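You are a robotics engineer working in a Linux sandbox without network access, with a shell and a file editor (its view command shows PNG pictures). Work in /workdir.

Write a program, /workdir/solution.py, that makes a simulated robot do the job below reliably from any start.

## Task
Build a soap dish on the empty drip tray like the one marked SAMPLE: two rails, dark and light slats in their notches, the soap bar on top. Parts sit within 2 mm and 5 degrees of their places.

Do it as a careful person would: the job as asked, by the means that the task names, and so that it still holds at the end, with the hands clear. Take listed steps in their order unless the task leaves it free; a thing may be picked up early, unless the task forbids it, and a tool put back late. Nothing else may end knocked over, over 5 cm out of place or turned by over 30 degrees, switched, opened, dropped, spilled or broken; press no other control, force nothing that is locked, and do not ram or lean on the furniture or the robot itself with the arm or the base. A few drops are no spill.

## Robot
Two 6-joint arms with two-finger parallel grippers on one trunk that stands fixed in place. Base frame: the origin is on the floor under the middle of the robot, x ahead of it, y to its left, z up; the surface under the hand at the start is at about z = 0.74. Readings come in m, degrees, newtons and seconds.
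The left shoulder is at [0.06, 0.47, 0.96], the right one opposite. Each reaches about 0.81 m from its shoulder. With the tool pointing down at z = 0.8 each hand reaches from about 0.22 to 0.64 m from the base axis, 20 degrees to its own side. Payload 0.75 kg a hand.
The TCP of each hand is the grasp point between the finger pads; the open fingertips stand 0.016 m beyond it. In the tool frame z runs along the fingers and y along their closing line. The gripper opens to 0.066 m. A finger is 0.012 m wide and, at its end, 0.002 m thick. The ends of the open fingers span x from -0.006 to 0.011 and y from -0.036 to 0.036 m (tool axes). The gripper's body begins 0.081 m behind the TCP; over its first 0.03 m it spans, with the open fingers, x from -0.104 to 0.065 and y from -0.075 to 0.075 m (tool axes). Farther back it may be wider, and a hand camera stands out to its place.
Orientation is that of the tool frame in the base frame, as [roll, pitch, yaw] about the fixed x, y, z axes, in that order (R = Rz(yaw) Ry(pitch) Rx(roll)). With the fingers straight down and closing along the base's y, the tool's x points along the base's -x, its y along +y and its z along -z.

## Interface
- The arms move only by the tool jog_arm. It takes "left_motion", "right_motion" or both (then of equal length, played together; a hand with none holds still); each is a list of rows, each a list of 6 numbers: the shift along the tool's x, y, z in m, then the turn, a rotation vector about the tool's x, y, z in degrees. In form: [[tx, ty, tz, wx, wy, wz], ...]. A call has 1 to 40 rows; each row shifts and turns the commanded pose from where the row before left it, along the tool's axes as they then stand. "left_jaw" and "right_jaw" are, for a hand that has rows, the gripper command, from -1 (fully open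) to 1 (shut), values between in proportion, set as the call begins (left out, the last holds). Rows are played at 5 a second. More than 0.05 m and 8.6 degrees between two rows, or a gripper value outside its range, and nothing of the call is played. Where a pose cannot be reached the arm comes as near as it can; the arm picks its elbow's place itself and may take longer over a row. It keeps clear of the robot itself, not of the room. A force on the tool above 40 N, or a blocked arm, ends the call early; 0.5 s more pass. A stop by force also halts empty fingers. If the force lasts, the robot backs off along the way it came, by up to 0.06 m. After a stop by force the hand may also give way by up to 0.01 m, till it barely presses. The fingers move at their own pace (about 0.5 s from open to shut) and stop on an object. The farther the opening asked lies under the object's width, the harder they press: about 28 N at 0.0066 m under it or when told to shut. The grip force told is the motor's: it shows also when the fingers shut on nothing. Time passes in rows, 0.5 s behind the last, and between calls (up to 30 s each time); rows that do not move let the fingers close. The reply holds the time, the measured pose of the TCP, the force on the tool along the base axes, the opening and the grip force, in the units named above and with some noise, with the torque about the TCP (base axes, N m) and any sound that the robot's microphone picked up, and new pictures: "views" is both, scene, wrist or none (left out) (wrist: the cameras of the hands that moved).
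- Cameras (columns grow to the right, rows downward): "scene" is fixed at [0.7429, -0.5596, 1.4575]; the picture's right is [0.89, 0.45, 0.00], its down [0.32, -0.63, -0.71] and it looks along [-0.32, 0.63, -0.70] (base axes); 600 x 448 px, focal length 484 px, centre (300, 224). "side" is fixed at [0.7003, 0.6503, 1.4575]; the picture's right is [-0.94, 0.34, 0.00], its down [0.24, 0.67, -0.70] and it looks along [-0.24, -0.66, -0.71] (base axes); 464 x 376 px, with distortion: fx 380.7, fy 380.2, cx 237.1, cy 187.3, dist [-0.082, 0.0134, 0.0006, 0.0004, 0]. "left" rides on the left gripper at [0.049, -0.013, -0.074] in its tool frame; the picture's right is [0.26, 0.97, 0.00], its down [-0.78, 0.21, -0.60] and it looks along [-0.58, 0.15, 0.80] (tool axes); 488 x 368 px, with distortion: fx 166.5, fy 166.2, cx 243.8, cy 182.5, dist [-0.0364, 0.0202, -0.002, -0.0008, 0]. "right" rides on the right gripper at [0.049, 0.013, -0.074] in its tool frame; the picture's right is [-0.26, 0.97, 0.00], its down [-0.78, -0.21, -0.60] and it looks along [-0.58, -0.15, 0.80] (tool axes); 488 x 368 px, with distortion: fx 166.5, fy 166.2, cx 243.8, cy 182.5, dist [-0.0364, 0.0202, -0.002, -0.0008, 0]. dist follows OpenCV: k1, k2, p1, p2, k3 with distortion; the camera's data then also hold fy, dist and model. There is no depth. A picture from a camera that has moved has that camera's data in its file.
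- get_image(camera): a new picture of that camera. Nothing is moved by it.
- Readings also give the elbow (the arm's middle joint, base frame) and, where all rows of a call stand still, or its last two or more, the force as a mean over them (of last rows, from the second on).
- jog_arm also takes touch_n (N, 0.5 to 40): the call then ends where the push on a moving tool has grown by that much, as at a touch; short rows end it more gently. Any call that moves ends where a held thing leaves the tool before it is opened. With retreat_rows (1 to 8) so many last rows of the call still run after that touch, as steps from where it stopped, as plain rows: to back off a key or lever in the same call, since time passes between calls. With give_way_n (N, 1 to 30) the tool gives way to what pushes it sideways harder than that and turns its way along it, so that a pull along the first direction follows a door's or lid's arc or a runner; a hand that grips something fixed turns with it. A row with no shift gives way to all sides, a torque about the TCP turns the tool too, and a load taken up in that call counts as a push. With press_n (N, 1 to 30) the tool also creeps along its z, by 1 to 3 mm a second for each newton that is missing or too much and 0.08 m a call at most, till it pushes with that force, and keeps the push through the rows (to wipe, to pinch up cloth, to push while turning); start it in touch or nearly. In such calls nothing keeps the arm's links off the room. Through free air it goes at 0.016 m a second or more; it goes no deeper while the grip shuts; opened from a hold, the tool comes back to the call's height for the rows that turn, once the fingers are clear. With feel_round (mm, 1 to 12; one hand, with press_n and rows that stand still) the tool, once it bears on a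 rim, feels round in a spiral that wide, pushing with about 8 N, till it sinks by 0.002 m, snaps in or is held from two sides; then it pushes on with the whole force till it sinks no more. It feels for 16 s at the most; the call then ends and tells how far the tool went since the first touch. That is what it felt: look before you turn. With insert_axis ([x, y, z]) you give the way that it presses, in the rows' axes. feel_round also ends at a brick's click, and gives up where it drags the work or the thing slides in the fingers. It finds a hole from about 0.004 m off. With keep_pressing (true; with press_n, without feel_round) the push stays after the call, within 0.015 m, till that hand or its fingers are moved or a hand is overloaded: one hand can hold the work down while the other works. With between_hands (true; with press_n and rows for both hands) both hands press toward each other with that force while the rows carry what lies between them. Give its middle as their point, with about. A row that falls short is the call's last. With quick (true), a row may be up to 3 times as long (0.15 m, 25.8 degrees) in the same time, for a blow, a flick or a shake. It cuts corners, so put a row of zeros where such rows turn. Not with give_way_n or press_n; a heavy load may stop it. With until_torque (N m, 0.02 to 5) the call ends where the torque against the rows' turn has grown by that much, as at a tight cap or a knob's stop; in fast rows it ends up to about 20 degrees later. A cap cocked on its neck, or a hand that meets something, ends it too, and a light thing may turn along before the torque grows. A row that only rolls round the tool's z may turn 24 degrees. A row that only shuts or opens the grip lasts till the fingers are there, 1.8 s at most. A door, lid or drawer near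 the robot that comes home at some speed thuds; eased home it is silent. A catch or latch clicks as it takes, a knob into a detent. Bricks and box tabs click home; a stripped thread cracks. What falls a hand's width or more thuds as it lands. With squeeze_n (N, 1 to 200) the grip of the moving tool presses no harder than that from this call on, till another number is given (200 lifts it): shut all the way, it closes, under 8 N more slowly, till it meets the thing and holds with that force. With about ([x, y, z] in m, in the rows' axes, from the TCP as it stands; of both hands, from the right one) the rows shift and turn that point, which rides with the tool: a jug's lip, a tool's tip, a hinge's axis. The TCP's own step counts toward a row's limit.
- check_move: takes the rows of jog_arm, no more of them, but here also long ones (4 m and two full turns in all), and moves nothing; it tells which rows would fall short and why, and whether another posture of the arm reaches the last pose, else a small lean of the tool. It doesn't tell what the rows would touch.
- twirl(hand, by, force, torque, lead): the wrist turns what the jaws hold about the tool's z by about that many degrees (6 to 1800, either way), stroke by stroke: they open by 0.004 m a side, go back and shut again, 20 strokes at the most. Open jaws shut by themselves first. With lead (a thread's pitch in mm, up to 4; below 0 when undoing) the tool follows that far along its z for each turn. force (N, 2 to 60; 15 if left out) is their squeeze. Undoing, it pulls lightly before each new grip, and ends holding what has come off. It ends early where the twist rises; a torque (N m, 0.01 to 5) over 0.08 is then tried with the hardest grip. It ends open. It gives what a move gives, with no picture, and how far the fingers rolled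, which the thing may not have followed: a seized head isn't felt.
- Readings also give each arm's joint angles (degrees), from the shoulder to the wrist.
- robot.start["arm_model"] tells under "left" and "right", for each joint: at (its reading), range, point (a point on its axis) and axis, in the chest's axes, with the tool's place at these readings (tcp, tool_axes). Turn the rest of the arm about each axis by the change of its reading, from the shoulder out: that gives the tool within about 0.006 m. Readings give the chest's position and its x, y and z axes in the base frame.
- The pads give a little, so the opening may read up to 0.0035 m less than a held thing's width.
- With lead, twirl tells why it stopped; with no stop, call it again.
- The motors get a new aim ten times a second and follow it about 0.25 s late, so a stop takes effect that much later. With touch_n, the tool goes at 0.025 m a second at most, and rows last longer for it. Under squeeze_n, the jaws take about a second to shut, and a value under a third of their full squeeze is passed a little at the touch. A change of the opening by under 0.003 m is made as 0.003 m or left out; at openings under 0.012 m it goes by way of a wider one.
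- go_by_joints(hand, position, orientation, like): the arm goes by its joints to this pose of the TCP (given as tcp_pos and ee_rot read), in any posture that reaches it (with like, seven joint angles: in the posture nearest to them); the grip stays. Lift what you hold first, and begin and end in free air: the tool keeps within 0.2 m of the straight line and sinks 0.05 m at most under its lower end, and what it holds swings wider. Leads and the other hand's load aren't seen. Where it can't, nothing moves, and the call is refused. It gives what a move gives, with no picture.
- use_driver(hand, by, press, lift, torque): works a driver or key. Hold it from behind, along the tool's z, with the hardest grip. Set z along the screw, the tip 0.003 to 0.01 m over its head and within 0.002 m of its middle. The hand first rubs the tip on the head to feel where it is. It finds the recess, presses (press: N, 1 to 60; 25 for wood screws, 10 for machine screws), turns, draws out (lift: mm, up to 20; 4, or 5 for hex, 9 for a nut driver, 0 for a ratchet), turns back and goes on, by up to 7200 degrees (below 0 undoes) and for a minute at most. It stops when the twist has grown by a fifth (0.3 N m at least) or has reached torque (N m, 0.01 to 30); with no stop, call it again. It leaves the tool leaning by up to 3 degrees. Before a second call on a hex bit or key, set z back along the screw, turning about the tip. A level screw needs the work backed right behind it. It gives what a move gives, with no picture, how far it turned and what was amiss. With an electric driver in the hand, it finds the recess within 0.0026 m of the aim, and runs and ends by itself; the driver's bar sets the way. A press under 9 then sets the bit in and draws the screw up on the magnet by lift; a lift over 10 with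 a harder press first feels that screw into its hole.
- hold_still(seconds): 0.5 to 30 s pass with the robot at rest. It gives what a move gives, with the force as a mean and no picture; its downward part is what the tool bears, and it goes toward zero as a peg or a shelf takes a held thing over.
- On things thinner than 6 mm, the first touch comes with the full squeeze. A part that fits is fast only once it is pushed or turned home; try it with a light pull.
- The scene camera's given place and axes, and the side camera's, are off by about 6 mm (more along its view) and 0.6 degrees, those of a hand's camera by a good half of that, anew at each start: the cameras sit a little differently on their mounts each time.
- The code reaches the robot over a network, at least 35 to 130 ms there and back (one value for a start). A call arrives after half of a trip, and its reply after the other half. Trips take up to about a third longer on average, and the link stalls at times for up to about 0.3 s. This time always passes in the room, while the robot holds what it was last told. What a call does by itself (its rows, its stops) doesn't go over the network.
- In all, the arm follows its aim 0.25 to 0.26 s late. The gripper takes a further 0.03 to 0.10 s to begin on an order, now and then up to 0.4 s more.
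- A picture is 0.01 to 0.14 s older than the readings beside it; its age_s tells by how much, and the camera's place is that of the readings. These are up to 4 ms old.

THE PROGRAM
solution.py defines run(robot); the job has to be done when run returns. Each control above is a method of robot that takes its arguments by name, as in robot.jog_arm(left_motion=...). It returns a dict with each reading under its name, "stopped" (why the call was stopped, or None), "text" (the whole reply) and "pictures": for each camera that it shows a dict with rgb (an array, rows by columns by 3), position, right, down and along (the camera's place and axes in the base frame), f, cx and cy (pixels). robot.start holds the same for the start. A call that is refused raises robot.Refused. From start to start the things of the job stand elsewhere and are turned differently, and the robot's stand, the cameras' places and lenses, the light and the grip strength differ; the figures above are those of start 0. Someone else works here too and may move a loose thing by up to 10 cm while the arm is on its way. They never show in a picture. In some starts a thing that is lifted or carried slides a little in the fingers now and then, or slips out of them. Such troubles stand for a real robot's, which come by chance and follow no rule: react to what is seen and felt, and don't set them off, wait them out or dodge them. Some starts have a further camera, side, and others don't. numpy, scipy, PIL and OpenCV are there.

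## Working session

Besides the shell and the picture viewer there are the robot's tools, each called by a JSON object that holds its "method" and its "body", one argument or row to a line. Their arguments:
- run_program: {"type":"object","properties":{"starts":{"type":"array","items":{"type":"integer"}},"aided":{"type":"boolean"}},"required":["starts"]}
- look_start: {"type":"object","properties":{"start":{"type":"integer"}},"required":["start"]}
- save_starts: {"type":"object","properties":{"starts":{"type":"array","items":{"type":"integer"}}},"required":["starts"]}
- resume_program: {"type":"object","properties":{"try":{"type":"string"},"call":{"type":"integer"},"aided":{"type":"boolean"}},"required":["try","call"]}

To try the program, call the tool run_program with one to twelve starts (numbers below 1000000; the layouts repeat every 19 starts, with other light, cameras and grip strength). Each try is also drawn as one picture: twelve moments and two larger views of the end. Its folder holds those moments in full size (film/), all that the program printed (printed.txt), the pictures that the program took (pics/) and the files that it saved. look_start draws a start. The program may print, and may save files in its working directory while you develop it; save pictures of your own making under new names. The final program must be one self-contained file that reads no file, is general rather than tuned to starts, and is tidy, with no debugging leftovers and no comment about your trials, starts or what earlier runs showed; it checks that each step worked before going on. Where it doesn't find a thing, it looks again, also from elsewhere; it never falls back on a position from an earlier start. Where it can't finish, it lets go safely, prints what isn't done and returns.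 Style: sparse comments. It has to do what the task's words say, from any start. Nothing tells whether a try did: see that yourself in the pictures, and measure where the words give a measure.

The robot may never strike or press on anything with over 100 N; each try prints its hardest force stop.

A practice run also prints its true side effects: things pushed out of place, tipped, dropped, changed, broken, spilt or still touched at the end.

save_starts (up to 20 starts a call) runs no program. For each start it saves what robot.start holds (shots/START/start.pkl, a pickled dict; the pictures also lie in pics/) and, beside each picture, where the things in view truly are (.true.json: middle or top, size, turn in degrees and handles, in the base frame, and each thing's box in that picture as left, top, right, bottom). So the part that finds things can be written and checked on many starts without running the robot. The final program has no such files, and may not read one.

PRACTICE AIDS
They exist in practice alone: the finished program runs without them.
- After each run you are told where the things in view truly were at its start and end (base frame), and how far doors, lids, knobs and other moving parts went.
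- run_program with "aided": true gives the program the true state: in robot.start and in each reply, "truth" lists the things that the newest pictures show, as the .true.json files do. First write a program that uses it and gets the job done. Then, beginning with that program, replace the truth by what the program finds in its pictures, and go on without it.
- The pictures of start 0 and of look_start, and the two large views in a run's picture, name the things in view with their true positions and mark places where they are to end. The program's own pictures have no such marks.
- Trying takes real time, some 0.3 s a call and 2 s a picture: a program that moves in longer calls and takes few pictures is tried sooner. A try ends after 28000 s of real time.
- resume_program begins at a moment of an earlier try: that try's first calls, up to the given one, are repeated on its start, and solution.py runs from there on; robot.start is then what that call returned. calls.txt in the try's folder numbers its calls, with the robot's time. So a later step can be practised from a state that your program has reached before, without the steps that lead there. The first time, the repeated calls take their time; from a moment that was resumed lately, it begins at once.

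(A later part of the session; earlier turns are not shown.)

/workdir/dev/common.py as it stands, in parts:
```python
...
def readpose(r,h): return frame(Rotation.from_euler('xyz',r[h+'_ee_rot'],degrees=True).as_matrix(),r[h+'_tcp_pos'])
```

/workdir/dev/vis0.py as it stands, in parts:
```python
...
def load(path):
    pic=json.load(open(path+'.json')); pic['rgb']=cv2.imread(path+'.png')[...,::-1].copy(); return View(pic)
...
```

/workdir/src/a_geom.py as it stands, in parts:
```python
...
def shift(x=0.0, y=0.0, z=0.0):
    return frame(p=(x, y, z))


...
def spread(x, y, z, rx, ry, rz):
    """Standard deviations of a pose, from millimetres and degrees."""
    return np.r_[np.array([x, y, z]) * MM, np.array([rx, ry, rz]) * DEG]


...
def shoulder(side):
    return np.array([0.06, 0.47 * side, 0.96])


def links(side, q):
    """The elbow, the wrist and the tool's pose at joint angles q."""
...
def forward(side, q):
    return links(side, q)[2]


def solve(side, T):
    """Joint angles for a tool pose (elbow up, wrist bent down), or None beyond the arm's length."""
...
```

```bash
cd /workdir && cat > dev/cal1b.py <<'EOF'
exec(open('/workdir/dev/common.py').read())
data=pickle.load(open('dev/cal1.pkl','rb')); new={}
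for s in range(3):
    l=pickle.load(open(f'runs/005_start{s}/log.pkl','rb'))
    for h in ('left','right'):
        L=[x for x in l if x['h']==h and x['tag']=='tray']
        new[s,h]=[(np.radians(np.array(x[h+'_joint angles'])[[0,1,3,4,5,6]]),d[1],readpose(x,h),*d[3:]) for x,d in zip(L,data[s,h])]
pickle.dump(new,open('dev/cal1b.pkl','wb'))
EOF
python dev/cal1b.py; cat > dev/cal2.py <<'EOF'
exec(open('/workdir/dev/common.py').read())
data=pickle.load(open('dev/cal1b.pkl','rb'))
def grav(side,q):
    out=np.zeros(6)
    def U_(q):
        e,w,T=links(side,q); s=shoulder(side)
        return 0.8*(s[2]+e[2])/2+0.9*(e[2]+w[2])/2+0.3*w[2]+0.7*(T[2,3]-0.13*T[2,2]-0.02*T[2,0])
    for i in range(6):
        d=np.zeros(6); d[i]=1e-5; out[i]=-(U_(q+d)-U_(q-d))/2e-5*9.81
    return out
SG=spread(.3,.3,.4,.3,.3,.15)
for name,use in [('off',[0]),('off+flex',[0,1]),('off+flex+gain',[0,1,2]),('off+flex+stick',[0,1,3]),('all',[0,1,2,3])]:
  print('=====',name)
  for (s,h),L in data.items():
    side=SIDE[h]; L=[x for x in L if x[3]>0.6]
    G=np.array([grav(side,x[0]) for x in L]); Q=np.array([x[0] for x in L]); C=np.array([x[1] for x in L])
    RD=[inv(forward(side,x[0]))@x[2] for x in L]
    def res(x,pr=True):
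        off,flex,gain,stick,mt,base,tr=x[:6],x[6:12],x[12:18],x[18:24],x[24:30],x[30:36],x[36:39]
        r=[]
        B=shift(*shoulder(side))@exp(base)@shift(*-shoulder(side))
        for k,(q,c,rd,ag,TC,M,W) in enumerate(L):
            qq=q+off+(flex*G[k] if 1 in use else 0)+(gain*(q-Q.mean(0)) if 2 in use else 0)+(stick*np.tanh((c-q)/(0.1*DEG)) if 3 in use else 0)
            T=B@forward(side,qq)@RD[k]@exp(mt)@M@TC
            Wt=W@exp([tr[0],tr[1],0,0,0,tr[2]])
            r.append(log(inv(Wt)@T)/SG)
        r=np.concatenate(r)
        return np.r_[r,off/(3*DEG),flex/(3*DEG),gain/0.05,stick/DEG,mt/spread(.7,.7,.7,.4,.4,.4),base/spread(1,1,1,.2,.2,.2),tr/[.6e-3,.6e-3,.4*DEG]]
    f=least_squares(res,np.zeros(39),loss='soft_l1',x_scale=1e-2,max_nfev=30); x=f.x
    R=f.fun[:len(L)*6].reshape(-1,6)*SG*U
    print(s,h,len(L),'rms',R.std(0),'off',x[:6]/DEG,'flex',x[6:12]/DEG if 1 in use else '','gain',x[12:18]*100 if 2 in use else '','stick',x[18:24]/DEG if 3 in use else '')
    if name=='all': print('     mt',x[24:30]*U,'base',x[30:36]*U,'G',G.mean(0),G.std(0))
EOF
python dev/cal2.py
```

```text
===== off
0 left 21 rms [1.91 0.46 1.79 1.06 0.68 0.48] off [-1.46 -0.65  0.37  3.74  0.59  1.77] flex  gain  stick 
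0 right 22 rms [0.68 0.56 0.7  1.06 0.51 0.14] off [-0.68 -0.43 -0.13  1.22  1.51 -1.61] flex  gain  stick 
1 left 22 rms [0.99 0.72 1.67 0.96 1.27 0.17] off [-0.79 -0.44  0.39  1.86  0.8   2.33] flex  gain  stick 
1 right 22 rms [1.09 1.23 2.27 1.78 0.9  0.34] off [-0.3   0.4  -0.38  0.27  1.04 -6.11] flex  gain  stick 
2 left 22 rms [0.84 0.79 1.52 0.61 0.71 0.19] off [-0.49 -0.3  -0.54  0.9   2.23  2.31] flex  gain  stick 
2 right 22 rms [0.74 0.58 2.06 1.47 0.76 0.22] off [ 0.48  0.03  0.01 -1.65 -0.19 -1.48] flex  gain  stick 
===== off+flex
0 left 21 rms [1.86 0.47 1.51 1.05 0.71 0.46] off [-1.43 -2.2   1.68  3.73  0.63  1.74] flex [-0.    0.11 -0.25  0.18  0.24 -0.57] gain  stick 
0 right 22 rms [0.61 0.47 0.71 1.05 0.53 0.14] off [-0.7  -1.23  0.87  1.24  1.59 -1.65] flex [ 0.    0.07 -0.27 -0.43 -0.23 -0.13] gain  stick 
1 left 22 rms [0.96 0.7  1.63 0.95 1.24 0.17] off [-0.79 -1.8   1.22  1.89  0.79  2.32] flex [ 0.    0.09 -0.13  0.94  0.43 -0.85] gain  stick 
1 right 22 rms [0.89 1.24 2.21 1.75 0.88 0.34] off [-0.33  1.54  0.22  0.38  0.96 -6.26] flex [ 0.   -0.05 -0.21  1.1   0.52 -1.62] gain  stick 
2 left 22 rms [0.79 0.79 1.38 0.59 0.71 0.19] off [-0.46 -1.61  1.08  0.9   2.24  2.35] flex [ 0.    0.1  -0.32  0.8   0.28 -0.41] gain  stick 
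2 right 22 rms [0.64 0.56 2.06 1.43 0.78 0.22] off [ 0.48 -0.17  0.24 -1.63 -0.06 -1.5 ] flex [ 0.    0.03 -0.02  0.27 -0.77 -0.35] gain  stick 
===== off+flex+gain
0 left 21 rms [1.81 0.35 1.38 1.04 0.73 0.43] off [-1.42 -6.43  4.96  3.73  0.66  1.7 ] flex [-0.    0.57 -1.04 -0.5   0.71 -0.5 ] gain [ 0.24 -2.91 -0.1  -0.59  0.6   0.04] stick 
0 right 22 rms [0.53 0.47 0.72 1.04 0.52 0.15] off [-0.67 -1.34  1.18  1.23  1.75 -1.61] flex [-0.    0.1  -0.3  -1.34 -0.84  1.68] gain [ 0.38 -0.43 -0.32 -0.86 -0.38 -0.06] stick 
1 left 22 rms [0.94 0.71 1.59 0.95 1.24 0.17] off [-0.78  0.83  0.24  1.89  0.87  2.32] flex [ 0.   -0.16  0.14  1.1   0.55 -1.18] gain [ 0.4   1.98  0.35  0.03  0.28 -0.  ] stick 
1 right 22 rms [0.76 1.07 2.31 1.72 0.84 0.29] off [-0.36 -2.88  6.1   0.44  0.49 -6.37] flex [-0.    0.3  -1.43  2.73  2.11 -1.98] gain [-0.21 -3.83 -2.25  1.35 -0.49 -0.19] stick 
2 left 22 rms [0.7  0.75 1.27 0.57 0.7  0.18] off [-0.33  2.41  0.27  0.83  2.12  2.39] flex [ 0.   -0.31  0.05  0.82  0.92  0.12] gain [ 0.68  3.04  0.15 -0.1   0.72 -0.05] stick 
2 right 22 rms [0.51 0.53 2.11 1.44 0.77 0.2 ] off [ 0.47 -1.82  1.84 -1.58 -0.21 -1.57] flex [-0.    0.18 -0.4   1.27  0.06 -0.39] gain [ 0.01 -0.98 -0.12  0.75  0.22 -0.15] stick 
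===== off+flex+stick
0 left 21 rms [1.83 0.54 1.45 1.03 0.72 0.44] off [-1.39 -2.08  1.64  3.74  0.64  1.83] flex [-0.    0.1  -0.22  0.33  0.3  -0.89] gain  stick [ 0.01  0.02 -0.    0.02  0.01  0.07]
0 right 22 rms [0.61 0.47 0.7  1.05 0.54 0.13] off [-0.68 -1.32  0.91  1.21  1.58 -1.6 ] flex [ 0.    0.08 -0.27 -0.34 -0.1  -0.32] gain  stick [ 0.   -0.01  0.01 -0.03  0.01  0.06]
1 left 22 rms [0.92 0.69 1.56 0.93 1.24 0.17] off [-0.77 -1.39  1.07  1.89  0.77  2.43] flex [ 0.    0.06 -0.08  1.05  0.58 -1.1 ] gain  stick [ 0.    0.01 -0.02  0.04  0.05  0.04]
1 right 22 rms [0.75 1.29 1.96 1.75 0.85 0.31] off [-0.36  1.53  0.07  0.49  1.03 -6.35] flex [ 0.   -0.06 -0.21  1.27  0.61 -1.14] gain  stick [-0.02 -0.05  0.02 -0.09 -0.03 -0.17]
2 left 22 rms [0.61 0.69 1.29 0.58 0.73 0.19] off [-0.46 -1.25  0.75  0.93  2.3   2.48] flex [ 0.    0.09 -0.24  1.11  0.7  -1.07] gain  stick [ 0.02  0.04 -0.04  0.05  0.11  0.19]
2 right 22 rms [0.55 0.58 2.08 1.42 0.76 0.21] off [ 0.48 -0.06 -0.01 -1.52 -0.01 -1.53] flex [-0.    0.02  0.03  0.41 -0.79 -0.09] gain  stick [-0.02  0.01  0.04  0.09  0.05  0.01]
===== all
0 left 21 rms [1.81 0.39 1.3  1.03 0.74 0.43] off [-1.39 -6.55  5.3   3.73  0.57  1.75] flex [ 0.    0.57 -1.09 -0.19  1.11 -0.57] gain [ 0.07 -3.03 -0.2  -0.52  0.79  0.03] stick [ 0.02  0.01 -0.01  0.03 -0.03  0.04]
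     mt [ 0.07 -0.12 -1.07  0.01 -0.32 -0.05] base [ 3.4  -0.88  1.92 -0.16  0.49  0.01] G [-0.    9.96  4.2  -0.05  0.14 -0.01] [0.   0.65 0.18 0.15 0.13 0.04]
0 right 22 rms [0.51 0.48 0.72 1.02 0.53 0.13] off [-0.65 -1.52  1.26  1.16  1.77 -1.56] flex [-0.    0.11 -0.31 -1.44 -0.87  1.94] gain [ 0.42 -0.53 -0.41 -1.   -0.5  -0.08] stick [-0.   -0.01  0.   -0.05  0.01  0.08]
     mt [ 0.06  0.34  0.23 -0.08  0.01 -0.02] base [ 1.64  0.81  0.56  0.08  0.32 -0.  ] G [ 0.   10.32  4.27 -0.03  0.18  0.  ] [0.   0.67 0.24 0.14 0.1  0.06]
1 left 22 rms [0.86 0.68 1.53 0.93 1.25 0.17] off [-0.79  0.63 -0.06  1.87  0.9   2.48] flex [-0.   -0.13  0.17  1.54  0.55 -0.34] gain [ 0.55  1.86  0.61  0.46  0.3  -0.12] stick [-0.    0.03  0.01  0.07  0.04  0.19]
     mt [-0.51  0.35  0.11  0.07 -0.27 -0.04] base [ 2.34 -1.48  0.83  0.1   0.05  0.  ] G [-0.   10.37  4.27 -0.02  0.16 -0.  ] [0.   0.51 0.14 0.12 0.11 0.05]
1 right 22 rms [0.62 1.21 2.05 1.74 0.85 0.27] off [-0.36 -2.95  4.95  0.45  0.79 -6.35] flex [ 0.    0.31 -1.27  2.28  1.83 -1.37] gain [ 0.28 -3.29 -1.58  1.26 -0.57 -0.21] stick [-0.02 -0.05  0.01 -0.1   0.01 -0.15]
     mt [-0.26 -0.01 -0.27  0.   -0.48 -0.05] base [ 0.04  0.12  2.01 -0.45 -0.13 -0.  ] G [ 0.   10.38  4.29  0.01  0.17  0.  ] [0.   0.6  0.2  0.13 0.12 0.04]
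2 left 22 rms [0.58 0.46 1.27 0.56 0.71 0.17] off [-0.34  2.7   0.47  0.9   2.11  2.56] flex [-0.   -0.33 -0.02  1.75  2.01 -1.56] gain [ 0.75  3.53  0.46  0.64  1.25 -0.05] stick [0.   0.05 0.1  0.04 0.23 0.21]
     mt [-0.81  0.36 -0.24  0.03 -0.09 -0.02] base [ 5.91 -1.57  0.27 -0.07  0.23  0.  ] G [ 0.   10.37  4.26 -0.03  0.16 -0.  ] [0.   0.52 0.14 0.12 0.11 0.05]
2 right 22 rms [0.47 0.5  2.14 1.42 0.75 0.19] off [ 0.46 -2.04  1.91 -1.48 -0.15 -1.6 ] flex [ 0.    0.2  -0.42  1.38  0.15  0.09] gain [ 0.08 -1.13 -0.13  0.7   0.27 -0.17] stick [-0.02  0.    0.02  0.09  0.03 -0.05]
     mt [-0.06  0.59 -1.3  -0.   -0.07 -0.03] base [0.65 0.8  1.99 0.19 0.24 0.  ] G [ 0.   10.37  4.29  0.01  0.17  0.  ] [0.   0.59 0.2  0.13 0.11 0.04]
```

```bash
cd /workdir && sed -i 's/mt\/spread(.7,.7,.7,.4,.4,.4)/mt\/spread(4,4,4,3,3,3)/; s/if name==.all.: print/if 1: print/' dev/cal2.py && sed -i "s/^for name,use in .*/for name,use in [('off',[0]),('off+flex',[0,1]),('all',[0,1,2,3])]:/" dev/cal2.py && python dev/cal2.py
```

```text
===== off
0 left 21 rms [1.9  0.47 1.8  1.06 0.68 0.48] off [-1.44 -0.57  0.36  3.74  0.62  0.46] flex  gain  stick 
     mt [-0.09  0.01 -1.22  0.04 -0.3  -1.38] base [ 1.9  -0.65  3.95 -0.08  0.59  0.01] G [-0.    9.96  4.2  -0.05  0.14 -0.01] [0.   0.65 0.18 0.15 0.13 0.04]
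0 right 22 rms [0.68 0.55 0.7  1.06 0.51 0.14] off [-0.69 -0.46 -0.12  1.23  1.5  -0.55] flex  gain  stick 
     mt [-0.52  0.42  0.43 -0.03 -0.07 -1.1 ] base [ 1.11  0.63  1.48 -0.02  0.53 -0.  ] G [ 0.   10.32  4.27 -0.03  0.18  0.  ] [0.   0.67 0.24 0.14 0.1  0.06]
1 left 22 rms [1.   0.72 1.66 0.96 1.27 0.17] off [-0.79 -0.38  0.35  1.87  0.85  0.77] flex  gain  stick 
     mt [-0.22  0.3  -1.65  0.08 -0.17 -1.6 ] base [ 1.84 -1.26  1.35  0.12  0.1   0.  ] G [-0.   10.37  4.27 -0.02  0.16 -0.  ] [0.   0.51 0.14 0.12 0.11 0.05]
1 right 22 rms [1.07 1.25 2.26 1.78 0.9  0.34] off [-0.3   0.52 -0.4   0.26  1.07 -2.86] flex  gain  stick 
     mt [-0.14 -0.21 -1.69 -0.09 -0.27 -3.28] base [ 0.61  0.51  0.89 -0.17 -0.31 -0.  ] G [ 0.   10.38  4.29  0.01  0.17  0.  ] [0.   0.6  0.2  0.13 0.12 0.04]
2 left 22 rms [0.84 0.8  1.52 0.62 0.7  0.19] off [-0.47 -0.17 -0.59  0.91  2.29  0.86] flex  gain  stick 
     mt [-0.09  0.85 -1.77  0.22 -0.   -1.52] base [ 3.   -1.16  1.84  0.18  0.48  0.  ] G [ 0.   10.37  4.26 -0.03  0.16 -0.  ] [0.   0.52 0.14 0.12 0.11 0.05]
2 right 22 rms [0.73 0.59 2.05 1.47 0.76 0.22] off [ 0.48  0.06 -0.   -1.65 -0.17 -0.51] flex  gain  stick 
     mt [-0.08  0.38 -0.54 -0.04  0.01 -0.99] base [0.24 0.37 3.09 0.13 0.31 0.  ] G [ 0.   10.37  4.29  0.01  0.17  0.  ] [0.   0.59 0.2  0.13 0.11 0.04]
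===== off+flex
0 left 21 rms [1.85 0.43 1.57 1.04 0.7  0.47] off [-1.41 -2.16  1.63  3.74  0.71  0.24] flex [-0.    0.11 -0.25 -0.16 -0.07 -0.34] gain  stick 
     mt [-0.01  0.02 -2.02  0.06 -0.28 -1.56] base [ 2.97 -0.81  1.54  0.02  0.77  0.01] G [-0.    9.96  4.2  -0.05  0.14 -0.01] [0.   0.65 0.18 0.15 0.13 0.04]
0 right 22 rms [0.6  0.45 0.71 1.06 0.53 0.14] off [-0.69 -1.21  0.87  1.24  1.64 -0.55] flex [ 0.    0.07 -0.28 -0.62 -0.39  0.  ] gain  stick 
     mt [-0.19  0.37 -1.22 -0.05 -0.06 -1.16] base [ 1.42  0.79  0.6  -0.11  0.67 -0.  ] G [ 0.   10.32  4.27 -0.03  0.18  0.  ] [0.   0.67 0.24 0.14 0.1  0.06]
1 left 22 rms [0.97 0.7  1.63 0.95 1.24 0.17] off [-0.79 -1.74  1.22  1.89  0.81  0.93] flex [-0.    0.09 -0.13  0.86  0.37 -0.79] gain  stick 
     mt [-0.46  0.39 -0.52  0.07 -0.2  -1.43] base [ 2.13 -1.41  0.84  0.21  0.2   0.  ] G [-0.   10.37  4.27 -0.02  0.16 -0.  ] [0.   0.51 0.14 0.12 0.11 0.05]
1 right 22 rms [0.9  1.24 2.2  1.75 0.88 0.34] off [-0.32  1.56  0.18  0.37  0.97 -2.86] flex [ 0.   -0.05 -0.2   1.1   0.51 -1.69] gain  stick 
     mt [-0.24 -0.13 -0.14 -0.12 -0.37 -3.44] base [-0.07  0.01  4.   -0.09 -0.53 -0.  ] G [ 0.   10.38  4.29  0.01  0.17  0.  ] [0.   0.6  0.2  0.13 0.12 0.04]
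2 left 22 rms [0.78 0.8  1.38 0.59 0.7  0.19] off [-0.45 -1.52  1.02  0.91  2.33  1.21] flex [-0.    0.1  -0.33  0.48 -0.   -0.12] gain  stick 
     mt [-0.12  0.73 -1.62  0.17 -0.03 -1.15] base [ 3.72 -1.31  1.05  0.25  0.59  0.  ] G [ 0.   10.37  4.26 -0.03  0.16 -0.  ] [0.   0.52 0.14 0.12 0.11 0.05]
2 right 22 rms [0.61 0.59 2.06 1.41 0.78 0.22] off [ 0.48 -0.23  0.22 -1.63  0.05 -0.67] flex [ 0.    0.03 -0.02 -0.09 -1.15 -0.07] gain  stick 
     mt [ 0.37  0.41 -2.38 -0.02  0.06 -0.84] base [0.94 1.04 1.05 0.22 0.2  0.  ] G [ 0.   10.37  4.29  0.01  0.17  0.  ] [0.   0.59 0.2  0.13 0.11 0.04]
===== all
0 left 21 rms [1.82 0.36 1.35 1.03 0.73 0.44] off [-1.35 -6.47  4.98  3.75  0.61  0.4 ] flex [-0.    0.56 -1.03 -0.33  0.82 -0.72] gain [-0.02 -2.93 -0.09 -0.32  0.88  0.05] stick [ 0.02  0.01 -0.01  0.03 -0.03  0.03]
     mt [ 0.11 -0.16 -2.6  -0.01 -0.29 -1.41] base [ 3.92 -0.91  0.99 -0.11  0.53  0.01] G [-0.    9.96  4.2  -0.05  0.14 -0.01] [0.   0.65 0.18 0.15 0.13 0.04]
0 right 22 rms [0.52 0.49 0.72 1.02 0.53 0.13] off [-0.66 -1.42  1.21  1.16  1.75 -0.95] flex [ 0.    0.1  -0.28 -1.35 -0.8   1.94] gain [ 0.45 -0.47 -0.42 -1.04 -0.53 -0.09] stick [-0.   -0.01  0.   -0.06  0.01  0.08]
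     mt [ 0.03  0.35  0.75 -0.08 -0.   -0.62] base [ 1.51  0.76  0.75  0.1   0.29 -0.  ] G [ 0.   10.32  4.27 -0.03  0.18  0.  ] [0.   0.67 0.24 0.14 0.1  0.06]
1 left 22 rms [0.86 0.69 1.53 0.93 1.24 0.17] off [-0.79  0.7  -0.09  1.87  0.86  1.18] flex [ 0.   -0.14  0.19  1.76  0.72 -0.42] gain [ 0.54  1.98  0.64  0.45  0.34 -0.12] stick [-0.    0.03  0.01  0.08  0.04  0.19]
     mt [-0.6   0.4   0.58  0.07 -0.29 -1.34] base [ 2.31 -1.43  0.99  0.1   0.04  0.  ] G [-0.   10.37  4.27 -0.02  0.16 -0.  ] [0.   0.51 0.14 0.12 0.11 0.05]
1 right 22 rms [0.62 1.2  2.03 1.74 0.86 0.28] off [-0.36 -2.78  4.61  0.45  0.83 -2.96] flex [ 0.    0.29 -1.2   2.31  1.71 -1.41] gain [ 0.13 -3.09 -1.4   1.39 -0.43 -0.2 ] stick [-0.01 -0.05  0.01 -0.09  0.02 -0.15]
     mt [-0.22 -0.03 -1.09 -0.02 -0.49 -3.43] base [ 0.18  0.23  1.54 -0.45 -0.12 -0.  ] G [ 0.   10.38  4.29  0.01  0.17  0.  ] [0.   0.6  0.2  0.13 0.12 0.04]
2 left 22 rms [0.59 0.44 1.26 0.56 0.7  0.17] off [-0.33  2.86  0.36  0.91  2.1   1.92] flex [ 0.   -0.34  0.    1.82  2.06 -1.69] gain [ 0.66  3.7   0.58  0.79  1.4  -0.05] stick [0.01 0.05 0.1  0.04 0.22 0.21]
     mt [-0.88  0.42 -0.78  0.04 -0.08 -0.65] base [ 6.1  -1.63  0.13 -0.07  0.23  0.  ] G [ 0.   10.37  4.26 -0.03  0.16 -0.  ] [0.   0.52 0.14 0.12 0.11 0.05]
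2 right 22 rms [0.44 0.54 2.14 1.4  0.74 0.19] off [ 0.45 -2.16  1.69 -1.49 -0.07 -0.7 ] flex [ 0.    0.21 -0.38  1.24 -0.12  0.12] gain [-0.06 -1.06  0.02  0.81  0.4  -0.16] stick [-0.02 -0.01  0.02  0.09  0.04 -0.06]
     mt [ 0.02  0.6  -2.66  0.01 -0.05 -0.93] base [0.97 1.13 0.89 0.16 0.3  0.  ] G [ 0.   10.37  4.29  0.01  0.17  0.  ] [0.   0.59 0.2  0.13 0.11 0.04]
```

```bash
cd /workdir && cat > /tmp/a.py <<'EOF'
exec(open('/workdir/dev/common.py').read())
data=pickle.load(open('dev/cal1b.pkl','rb'))
for key in [(1,'right'),(0,'right'),(2,'right')]:
    side=SIDE[key[1]]; print(key)
    for q,c,rd,ag,TC,M,W in data[key]:
        true=W@inv(TC)@inv(M); qt=solve(side,true); qr=solve(side,rd)
        print((q/DEG).round(0),'ag %.2f'%ag,'tool err',(log(inv(rd)@true)*U).round(1),'dq',None if qt is None or qr is None else ((qt-qr)/DEG).round(1),'c-q',((c-q)/DEG).round(1))
EOF
python /tmp/a.py
```

```text
(1, 'right')
[ 46.  45.  60. -14.  47. 152.] ag 0.87 tool err [-4.   0.8  0.7  0.2 -1.4 -6. ] dq [-0.   0.4 -0.7 -0.7  1.6 -5.7] c-q [ 0.2 -2.2  0.7 -0.4 -0.3  0.4]
[ 34.  60.  30.  28.  78. 153.] ag 0.80 tool err [-7.4 -5.9  5.9 -3.9 -0.1 -7.7] dq [ 1.7 -6.3 12.5 -3.1 -8.3 -8.1] c-q [-0.1 -1.2  2.6 -0.  -1.4 -0.5]
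[ 35.  47.  71.  32.  46. 127.] ag 0.85 tool err [-1.7  0.8 -2.4  0.6 -1.2 -5.5] dq [-0.2  0.3 -1.2 -1.3  2.1 -4.4] c-q [ 0.  -2.   0.6 -0.1 -0.4 -0.1]
[ 37.  50.  46.   7.  76. 109.] ag 0.83 tool err [ -2.1  12.  -12.8   5.7   1.5  -5. ] dq None c-q [ 0.2  0.1  0.3 -0.4 -0.3 -0.2]
[ 42.  41.  73. -12.  47. 101.] ag 0.81 tool err [-2.9 -3.   2.5  0.3 -1.8 -6. ] dq [ 0.3  0.2  0.4 -2.7  0.1 -3.7] c-q [ 0.2 -2.4  1.3 -0.9 -1.   0.4]
[ 48.  40.  71. -18.  36.  91.] ag 0.80 tool err [-2.7 -4.1  1.1  0.9 -0.8 -6.1] dq [-0.   0.   0.2 -1.4  0.6 -4.9] c-q [ 0.2  0.5 -0.3 -0.8 -0.7  0.5]
[ 43.  62.  33. -12.  80.  87.] ag 0.73 tool err [-5.3 -1.2 -3.8  1.2  1.9 -6.8] dq [-1.   1.9 -5.   1.9  4.3 -8.6] c-q [-0.2  0.2  0.1 -0.1  0.1  0.1]
[27. 70. 12. 24. 80. 49.] ag 0.79 tool err [-0.2 -2.7 -3.9  1.3  0.5 -5.7] dq None c-q [-0.1 -4.2  8.6  0.3 -4.3 -1.9]
[42. 55. 43. -2. 58. 22.] ag 0.82 tool err [ 1.3 -2.7  1.1  0.9  0.1 -6. ] dq [ 0.1 -0.1  0.4 -1.   0.1 -5.4] c-q [ 0.1 -2.4  0.9 -0.2 -0.6 -0. ]
[ 53.  38.  83. -34.  38.  14.] ag 0.77 tool err [ 2.5 -4.2  5.7  0.9  1.3 -5.8] dq [-0.3  1.1 -1.2 -0.9  1.4 -5.4] c-q [ 0.2 -1.8  0.7 -0.7 -0.5  0.4]
[35. 47. 56. 15. 55. 11.] ag 0.90 tool err [ 0.8 -3.9 -0.1 -0.2  0.3 -6.2] dq [-0.4 -0.2  0.6  0.5 -0.  -6.9] c-q [-0.1  0.2  0.2 -0.1 -0.4  0.1]
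[26. 43. 81. 37. 37.  3.] ag 0.83 tool err [-0.4 -1.  -3.   0.6  0.5 -5.9] dq [-0.1 -0.2 -0.4 -1.4  1.  -4.7] c-q [-0.  -2.2  0.7 -0.6 -0.7  0.6]
[ 47.  62.  38. -20.  56. -13.] ag 0.77 tool err [ 3.6 -2.7  0.4 -0.1  0.9 -5.8] dq [-0.3  0.2 -0.5  0.   1.1 -6.2] c-q [ 0.1  0.   0.2 -0.2 -0.4  0.1]
[ 29.  58.  30.  23.  78. -21.] ag 0.75 tool err [ 2.2  6.3  1.4  3.   1.  -6.2] dq [ 1.6 -2.7  4.5 -3.5 -2.6 -4.7] c-q [-0.1 -2.6  1.  -0.1 -0.5 -0.3]
[ 37.  47.  58.   9.  51. -34.] ag 0.87 tool err [ 3.8 -2.1 -0.6 -0.8  0.2 -5.8] dq [-0.6 -0.   0.1  0.9  0.6 -7. ] c-q [ 0.3 -2.5  1.3 -0.7 -1.   0.1]
[ 37.  57.  49.   6.  36. -36.] ag 0.90 tool err [ 3.5 -1.9 -0.7 -0.6  0.9 -5.7] dq [-0.4  0.2 -0.6  0.2  1.6 -6.1] c-q [-0.1  0.2  0.4 -0.1 -0.9 -0.1]
[ 39.  50.  48.  -4.  60. -40.] ag 0.87 tool err [ 3.5 -1.8 -0.6 -1.1  0.5 -5.8] dq [-0.5  0.6 -1.4  0.7  2.  -6.7] c-q [ 0.3 -2.2  0.4 -0.3 -0.   0.2]
[ 42.  48.  60.   2.  55. -51.] ag 0.81 tool err [ 3.3 -0.3  1.1 -0.2  1.2 -5.8] dq [ 0.   0.4 -0.7 -1.   1.1 -5.2] c-q [ 0.1 -2.4  1.2 -0.1 -0.8  0.2]
[ 52.  48.  60. -35.  50. -69.] ag 0.87 tool err [ 4.5  2.4  0.8 -1.4  0.  -6. ] dq [-0.4  0.3 -1.   0.9  1.7 -7.3] c-q [ 0.3 -0.3 -0.2 -0.6 -0.4  0.2]
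[  53.   64.   30.  -31.   68. -135.] ag 0.91 tool err [ 2.7  7.   0.2  0.1 -2.5 -5.8] dq [-1.   2.4 -6.1  2.7  4.6 -9.3] c-q [ 0.2  0.3 -0.1  0.1  0.  -0.1]
[  42.   49.   52.  -10.   64. -138.] ag 0.71 tool err [ 3.1  8.9  4.9  1.8 -2.9 -5.2] dq [-2.1  0.9 -1.4  4.1  1.5 -9. ] c-q [-0.1 -2.4  1.  -0.3 -0.6  0.2]
[  45.   68.   16.    1.   73. -161.] ag 0.77 tool err [ 0.7  3.5  0.8 -1.  -2.8 -5.4] dq None c-q [ 0.1 -2.5  5.3  0.  -3.  -0.2]
(0, 'right')
[ 61.  55.  43. -34.  69. 162.] ag 0.87 tool err [-8.   2.9  1.8  1.8 -0.8 -0.6] dq [-1.  -0.4  0.1  1.7  1.1 -2.2] c-q [ 0.3  0.8 -0.5 -0.4  0.4  0.2]
[ 52.  46.  61. -27.  47. 157.] ag 0.94 tool err [-7.9  3.5  1.1  1.4 -0.9 -0.2] dq [-1.   0.  -0.6  2.   1.5 -2.5] c-q [-0.1 -2.   0.6  0.  -0.4 -0. ]
[ 46.  44.  61. -14.  46. 153.] ag 0.83 tool err [-7.9  5.1  0.3  2.1 -0.3 -0.1] dq [-1.5  0.  -0.6  3.3  1.5 -3.7] c-q [-0.  -2.1  0.1 -0.1  0.1 -0.1]
[ 34.  59.  32.  28.  77. 152.] ag 0.91 tool err [-12.2  -2.3   1.4  -0.4   2.6  -3.4] dq [-0.3 -7.4 15.9  2.4 -9.7 -8.4] c-q [-0.1 -0.1  0.5 -0.3 -0.  -0.1]
[ 34.  49.  54.  30.  57. 123.] ag 0.90 tool err [ 0.2  2.9 -4.8  2.  -0.1 -0.5] dq [-0.9  1.4 -3.3  0.9  3.9 -0.8] c-q [ 0.2 -2.  -0.  -0.6 -0.1  0.3]
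[ 44.  37.  88.  11.  29. 115.] ag 0.98 tool err [-3.5  1.6 -1.9  1.4 -0.1  0. ] dq [-0.8  0.1 -0.9  1.5  2.2 -1.9] c-q [ 0.2 -1.3  0.1 -1.  -0.3  0.8]
[43. 61. 28. -6. 64. 87.] ag 0.94 tool err [-3.4 -5.6  0.2 -0.2  0.7 -1.1] dq [-0.6 -2.9  6.1  1.  -3.5 -1.9] c-q [-0.2 -0.2  1.  -0.5 -0.8 -0.1]
[35. 55. 38.  2. 76. 45.] ag 0.96 tool err [-0.8 -3.9 -1.5 -0.3  1.4 -1. ] dq [-0.8  0.2 -0.5  1.4  1.3 -2.1] c-q [-0.  -2.8  1.6 -0.6 -0.4 -0.2]
[28. 63. 32. 34. 72. 28.] ag 0.87 tool err [-0.8  2.3 -5.9  0.5  1.8 -0.6] dq [-0.4  4.2 -9.5 -0.3  6.4  2. ] c-q [-0.1  0.1  0.6 -0.2 -0.6 -0.2]
[42. 55. 43. -2. 58. 22.] ag 0.95 tool err [-0.7 -3.7 -1.6 -0.4  1.6 -0.5] dq [-0.7  1.  -2.6  1.4  2.9 -1.9] c-q [ 0.3 -2.3  0.9 -0.8 -0.5  0.4]
[35. 50. 55. 15. 55. 11.] ag 0.90 tool err [-0.3 -1.8 -1.7 -0.4  0.8 -0.8] dq [-0.5  0.3 -0.8  0.8  1.3 -1.5] c-q [-0.2 -2.6  1.3 -0.  -0.9 -0.4]
[26. 42. 81. 37. 37.  4.] ag 0.87 tool err [-2.4 -0.5 -5.6 -0.7  1.5 -0.2] dq [-0.9  0.  -1.   0.8  2.7 -1.2] c-q [-0.2 -1.9  0.3 -0.5 -0.4  0.3]
[34. 64. 20. 10. 79. -9.] ag 0.92 tool err [ 3.9 -3.4 -2.2 -2.   0.7 -1.1] dq [-1.  -0.1  0.1  2.2  1.2 -2.5] c-q [ 0.2 -1.   1.7 -0.3 -1.2 -0.6]
[ 37.  46.  58.   9.  51. -34.] ag 0.97 tool err [ 1.8 -1.8 -1.3 -1.3  0.4 -0.4] dq [-0.6  0.5 -1.3  1.3  2.  -1.7] c-q [ 0.3 -2.   0.4 -0.7 -0.6  0.3]
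[ 55.  45.  76. -38.  34. -41.] ag 0.87 tool err [ 9.8 -1.3 -1.1 -2.9 -0.1  0.2] dq [-1.3 -0.1 -1.7  5.9  2.8 -6.3] c-q [ 0.2 -1.7  0.7 -1.  -0.5  0.6]
[ 45.  58.  45.  11.  48. -49.] ag 0.93 tool err [ 2.4 -2.6 -3.2 -2.1 -0.1 -0.3] dq [-0.9  0.8 -2.3  2.1  3.2 -2.2] c-q [-0.2  0.4 -0.1  0.  -0.1  0. ]
[ 47.  60.  27.  -6.  75. -77.] ag 0.86 tool err [ 5.1  0.1 -2.2 -2.4 -1.6 -0.9] dq None c-q [ 0.1 -0.7  1.2 -0.1 -0.6 -0. ]
[ 48.  47.  69.  -1.  35. -80.] ag 0.90 tool err [ 4.6  0.4 -1.8 -1.9 -0.5 -0. ] dq [-0.8  0.4 -1.6  1.9  3.  -2.2] c-q [ 0.2 -2.1  1.  -0.3 -1.   0.1]
[  48.   66.   31.  -10.   46. -109.] ag 0.93 tool err [ 3.5  3.8  0.8 -1.4 -1.5 -0.2] dq [-0.7  2.3 -5.2  2.2  4.6 -2.6] c-q [-0.1 -0.7  2.  -0.4 -1.5 -0.1]
[  48.   46.   58.    4.   41. -128.] ag 0.91 tool err [ 3.8  5.5 -1.6 -0.1 -1.9 -0. ] dq [-1.2  0.1 -0.6  3.   1.8 -3.3] c-q [ 0.2 -2.2  0.8  0.1 -0.8 -0.3]
[  35.   41.   76.   19.   42. -144.] ag 0.91 tool err [ 1.4  1.7 -3.2 -0.3 -1.8 -0.3] dq [-0.8  0.3 -1.3  1.1  2.8 -1.6] c-q [-0.2 -1.9  0.4 -0.4  0.   0.1]
[  43.   40.   73.   14.   32. -165.] ag 0.88 tool err [ 2.   3.8 -1.5  0.3 -1.9  0.1] dq [-0.9  0.6 -1.8  1.9  3.2 -2.1] c-q [ 0.2 -1.4 -1.1 -0.3 -0.3 -0.2]
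(2, 'right')
[ 46.  44.  60. -13.  47. 152.] ag 0.88 tool err [ 2.5  0.  -1.5 -0.8 -0.3 -2.7] dq [ 0.5  0.1 -0.3 -1.4  0.2 -1.4] c-q [ 0.2 -2.1  0.7 -0.7 -0.5  0.7]
[ 34.  60.  31.  28.  78. 153.] ag 0.80 tool err [ 1.7 13.9  0.5  4.8 -1.2  0.3] dq None c-q [-0.1 -0.4  1.3  0.2 -0.7 -0.3]
[ 35.  47.  70.  32.  46. 127.] ag 0.95 tool err [ 0.6 -3.2  0.5 -0.5 -1.4 -2.4] dq [ 0.7  0.  -0.6 -2.5  0.7  0.2] c-q [ 0.2 -2.2  1.2 -0.  -1.  -0.2]
[ 37.  49.  47.   7.  76. 109.] ag 0.94 tool err [-0.4 10.  -8.   3.2  0.3 -1.6] dq [ -1.    7.4 -15.9   1.3  11.6  -1.6] c-q [ 0.3  0.5 -0.5 -0.3  0.1 -0.1]
[ 42.  40.  73. -12.  46. 101.] ag 0.89 tool err [ 3.1  2.7 -2.  -0.4 -1.2 -2.9] dq [ 0.8  0.1 -0.6 -2.   0.5 -0.8] c-q [ 0.2 -2.   0.8 -0.9 -0.5  0.3]
[ 48.  41.  71. -19.  36.  91.] ag 0.83 tool err [ 3.3  2.6 -0.9 -0.6 -1.1 -3.2] dq [ 0.8 -0.1  0.4 -2.8 -0.7 -0.3] c-q [ 0.2  0.2  0.2 -0.4 -0.7  0.4]
[ 43.  63.  32. -12.  80.  87.] ag 0.93 tool err [-1.7  3.  -5.9 -0.   0.6 -2.8] dq [-0.2  1.3 -4.   0.7  2.6 -3.6] c-q [-0.2 -0.3  1.3 -0.2 -0.8  0.3]
[27. 66. 20. 24. 76. 48.] ag 0.87 tool err [-1.4 -5.9  5.3 -0.9 -0.1 -1.7] dq [-0.3 -3.4  8.5  1.3 -5.2 -4.4] c-q [-0.  -0.6  1.3 -0.  -0.9 -0.6]
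[42. 55. 43. -2. 58. 22.] ag 0.92 tool err [-0.2  3.2 -0.9  1.4 -0.8 -2.6] dq [ 0.8  0.1 -0.2 -2.2  0.  -0.7] c-q [ 0.2 -2.6  1.3 -0.4 -0.9 -0.2]
[ 53.  38.  83. -35.  38.  14.] ag 0.95 tool err [-4.7  2.  -4.2  0.4 -0.2 -2.9] dq [ 0.6 -0.1 -0.6 -0.5  0.7 -2.3] c-q [ 0.3 -2.   0.7  0.  -0.6 -0.1]
[35. 47. 56. 15. 54. 11.] ag 0.94 tool err [ 0.5  2.8  0.1  1.4 -0.  -2.6] dq [ 0.8  0.2 -0.8 -2.1  0.6 -0.6] c-q [-0.1  0.3 -0.2 -0.1  0.   0.3]
[26. 42. 81. 37. 37.  3.] ag 0.94 tool err [ 3.6  1.7 -0.4  1.2  0.  -3. ] dq [ 0.7 -0.4  0.2 -2.5 -0.1 -0.3] c-q [-0.1 -2.1  0.6 -0.5 -0.5  0.4]
[ 47.  61.  39. -20.  55. -13.] ag 0.89 tool err [-4.6  1.  -3.2  1.   0.6 -2.5] dq [ 0.7  1.1 -2.8 -1.2  2.1 -1.8] c-q [ 0.2  0.6 -0.9 -0.3  0.5  0.1]
[ 29.  59.  29.  23.  79. -21.] ag 0.90 tool err [ 0.  -0.3  1.1  0.9  0.8 -1.9] dq [ 0.4  1.1 -2.2 -1.3  1.3 -0.9] c-q [ 0.  -3.3  1.6 -0.2 -1.1 -0.4]
[ 37.  47.  58.   9.  51. -34.] ag 0.93 tool err [-1.3  1.5 -0.9  0.5  0.7 -2.6] dq [ 0.5  0.1 -0.7 -1.4  0.8 -1.2] c-q [ 0.3 -2.4  1.  -0.7 -0.9  0.2]
[ 37.  57.  49.   6.  37. -36.] ag 0.93 tool err [-2.2  3.5 -0.5  0.8  0.2 -3.2] dq [ 0.7 -0.4  0.7 -2.  -0.7 -1. ] c-q [-0.   0.1  0.1 -0.5 -1.   0.5]
[ 39.  50.  47.  -4.  61. -40.] ag 0.95 tool err [-1.5  0.4 -1.   1.   0.5 -2.5] dq [ 0.5 -0.1  0.2 -1.4 -0.2 -1.3] c-q [ 0.3 -3.   1.3 -0.6 -1.   0.2]
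[ 42.  47.  62.   2.  54. -51.] ag 0.90 tool err [-2.1  0.4 -2.   0.3  1.1 -2.6] dq [ 0.6  0.3 -1.1 -1.5  1.3 -1.2] c-q [ 0.3 -1.8  0.2  0.  -0.2  0.1]
[ 52.  47.  60. -35.  50. -69.] ag 0.96 tool err [-1.5 -4.3 -3.5  0.3  0.8 -2.8] dq [ 0.6  0.3 -1.1 -0.9  0.9 -2.1] c-q [ 0.2  0.4 -0.2 -0.4 -0.3  0.1]
[  53.   64.   29.  -30.   69. -136.] ag 0.92 tool err [ 3.2 -0.8 -4.1 -0.5  0.5 -2.2] dq [ 0.3  0.8 -2.3 -0.5  1.4 -2.5] c-q [ 0.3 -0.4  1.3 -0.2 -0.8  0.6]
[  42.   49.   53.  -10.   64. -138.] ag 0.98 tool err [ 2.4 -1.7 -2.5 -1.1  0.1 -2.4] dq [ 0.4  1.  -2.6 -0.9  2.3 -2. ] c-q [ 0.  -1.9  0.3 -0.1 -0.2  0.3]
[  45.   66.   21.    2.   70. -161.] ag 0.97 tool err [ 1.8  0.  -2.1 -0.6 -0.3 -1.8] dq None c-q [ 0.1 -0.2  0.6 -0.2 -0.5 -0. ]
```

```bash
cd /workdir && cat dev/e3.py dev/an3.py dev/an3b.py dev/plot.py; ls runs/004_start0
```

```text
def run(robot):
    a=Arm(robot,'left'); b=Arm(robot,'right'); log=[]
    jgo(b,[0.30,-0.40,1.0],tool(0))
    R=tool(180,-35)
    print(np.degrees(ik('left',np.array([0.53,0.05,0.81]),R)))
    jgo(a,[0.45,0.15,0.92],R)
    jgo(a,[0.53,0.05,0.81],R,views='both')
    def rec(tag):
        log.append(dict(tag=tag,cmd=ik('left',a.p,a.R),**{k:v for k,v in a.r.items() if k!='text'}))
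    rec('start')
    for j,d in ((0,.08),(3,.3),(4,.25),(5,.3),(2,.2),(1,.3)):
        for s in [-1]*7+[1]*9 if j==1 else [1]*6+[-1]*10:
            q=ik('left',a.p,a.R); q[j]+=np.radians(s*d)
            a.go(*fk('left',q),hold=1,views='wrist'); rec(j)
    pickle.dump(log,open('log.pkl','wb'))
import sys; sys.path.insert(0,'dev')
from geo import *
from lib0 import *
src=open('dev/geo2.py').read(); exec(src[src.index('def search'):src.index('vs=[')])
log=pickle.load(open('runs/004_start0/log.pkl','rb'))
TR=tray([.06486,.02133,.0327,.0068,0,.01627,.00815]); FR=frame([.088,.062,.0068,.0746,.0486])
W=flat(.588,.03,-np.pi/2)
def fit(v,T,sched=(2,1.5,1,1)):
    m=cv2.dilate(cv2.morphologyEx((v.rgb.max(2)<45).astype(np.uint8),cv2.MORPH_OPEN,np.ones((13,13))),np.ones((15,15)))>0
    for sig in sched:
        ei,fr=samples(v,TR,T,4,[(FR,T)],m); P=pts(TR,ei,fr)
        uv=v.px(tf(T,P)); t=v.px(tf(T,pts(TR,ei,fr+1e-3)))-uv; t/=np.linalg.norm(t,axis=1,keepdims=True)
        n,d,g=measure(v,uv,t,int(2*sig+1),sig); u=uv+n*d[:,None]; w=np.clip(g/12,0,1)
        r=least_squares(lambda x:w*((v.px(tf(T@ex(x*1e-3),P))-u)*n).sum(1),np.zeros(6),loss='cauchy',f_scale=sig*.4); T=T@ex(r.x*1e-3)
    return T
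v=View(log[0]['pictures']['left']); T=fit(v,search(v,[TR,FR],ex(np.array([-4,8,-3,0,70,-70])*1e-3)@inv(v.T)@W))
cv2.imwrite('dev/z.png',draw(v,[(TR,T,[(FR,T)])],2))
E=inv(v.T)@W@inv(T); print('err',lg(E)*[1e3,1e3,1e3,57.3,57.3,57.3])
p,R=pose(log[0],'left'); X=inv(v.T)@H(R,p)
T0=None; out=[]
for l in log:
    v=View(l['pictures']['left']); T=fit(v,inv(v.T@E)@W); E=inv(v.T)@W@inv(T)
    tr=W@inv(T)@X; rd=v.T@X
    q=ik('left',rd[:3,3],rd[:3,:3])
    if T0 is None: T0=(tr,rd,q,l['cmd'])
    if l['tag']!='start':
        j=l['tag']
        print(j+1,'cmd %.2f q %.2f'%(np.degrees(l['cmd']-T0[3])[j],np.degrees(q-T0[2])[j]),'read',np.round((rd-T0[1])[:3,3]*1e3,1),'true-read',np.round((tr-T0[0]-rd+T0[1])[:3,3]*1e3,1),np.round(rv(tr[:3,:3]@T0[0][:3,:3].T)-rv(rd[:3,:3]@T0[1][:3,:3].T),1))
import sys; sys.path.insert(0,'dev')
from vis0 import *
from lib0 import *
log=pickle.load(open('runs/004_start0/log.pkl','rb'))
v=View(log[0]['pictures']['left']);p,R=pose(log[0],'left'); X=inv(v.T)@H(R,p)
from plot import plot
Q=[];C=[]
for l in log:
    rd=View(l['pictures']['left']).T@X; Q.append(np.degrees(ik('left',rd[:3,3],rd[:3,:3]))); C.append(np.degrees(l['cmd']))
Q=np.array(Q);C=np.array(C)
plot([(f'J{j+1}',[C[:,j],Q[:,j]]) for j in range(6)])
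import cv2,numpy as np
def plot(panels,fn='dev/z.png',W=1300,Hh=130):
    out=[]
    for name,series in panels:
        im=np.full((Hh,W,3),255,np.uint8); a=np.concatenate([np.ravel(s) for s in series]); lo,hi=np.nanmin(a),np.nanmax(a)+1e-9
        for s,c in zip(series,[(200,0,0),(0,0,220),(0,150,0),(0,0,0)]):
            P=np.c_[np.linspace(10,W-10,len(s)),Hh-8-(np.array(s)-lo)/(hi-lo)*(Hh-16)].astype(np.int32)
            cv2.polylines(im,[P],False,c,1,cv2.LINE_AA)
            for p in P: cv2.circle(im,tuple(p),2,c,-1)
        cv2.putText(im,f'{name} [{lo:.2f},{hi:.2f}]',(5,14),0,.45,(0,0,0)); im[-1]=0; out.append(im)
    cv2.imwrite(fn,np.vstack(out))
calls.txt
film
film.png
log.pkl
pics
printed.txt
solution.py
```

```bash
cd /workdir && python dev/an3b.py
```

```text
(no output)
```

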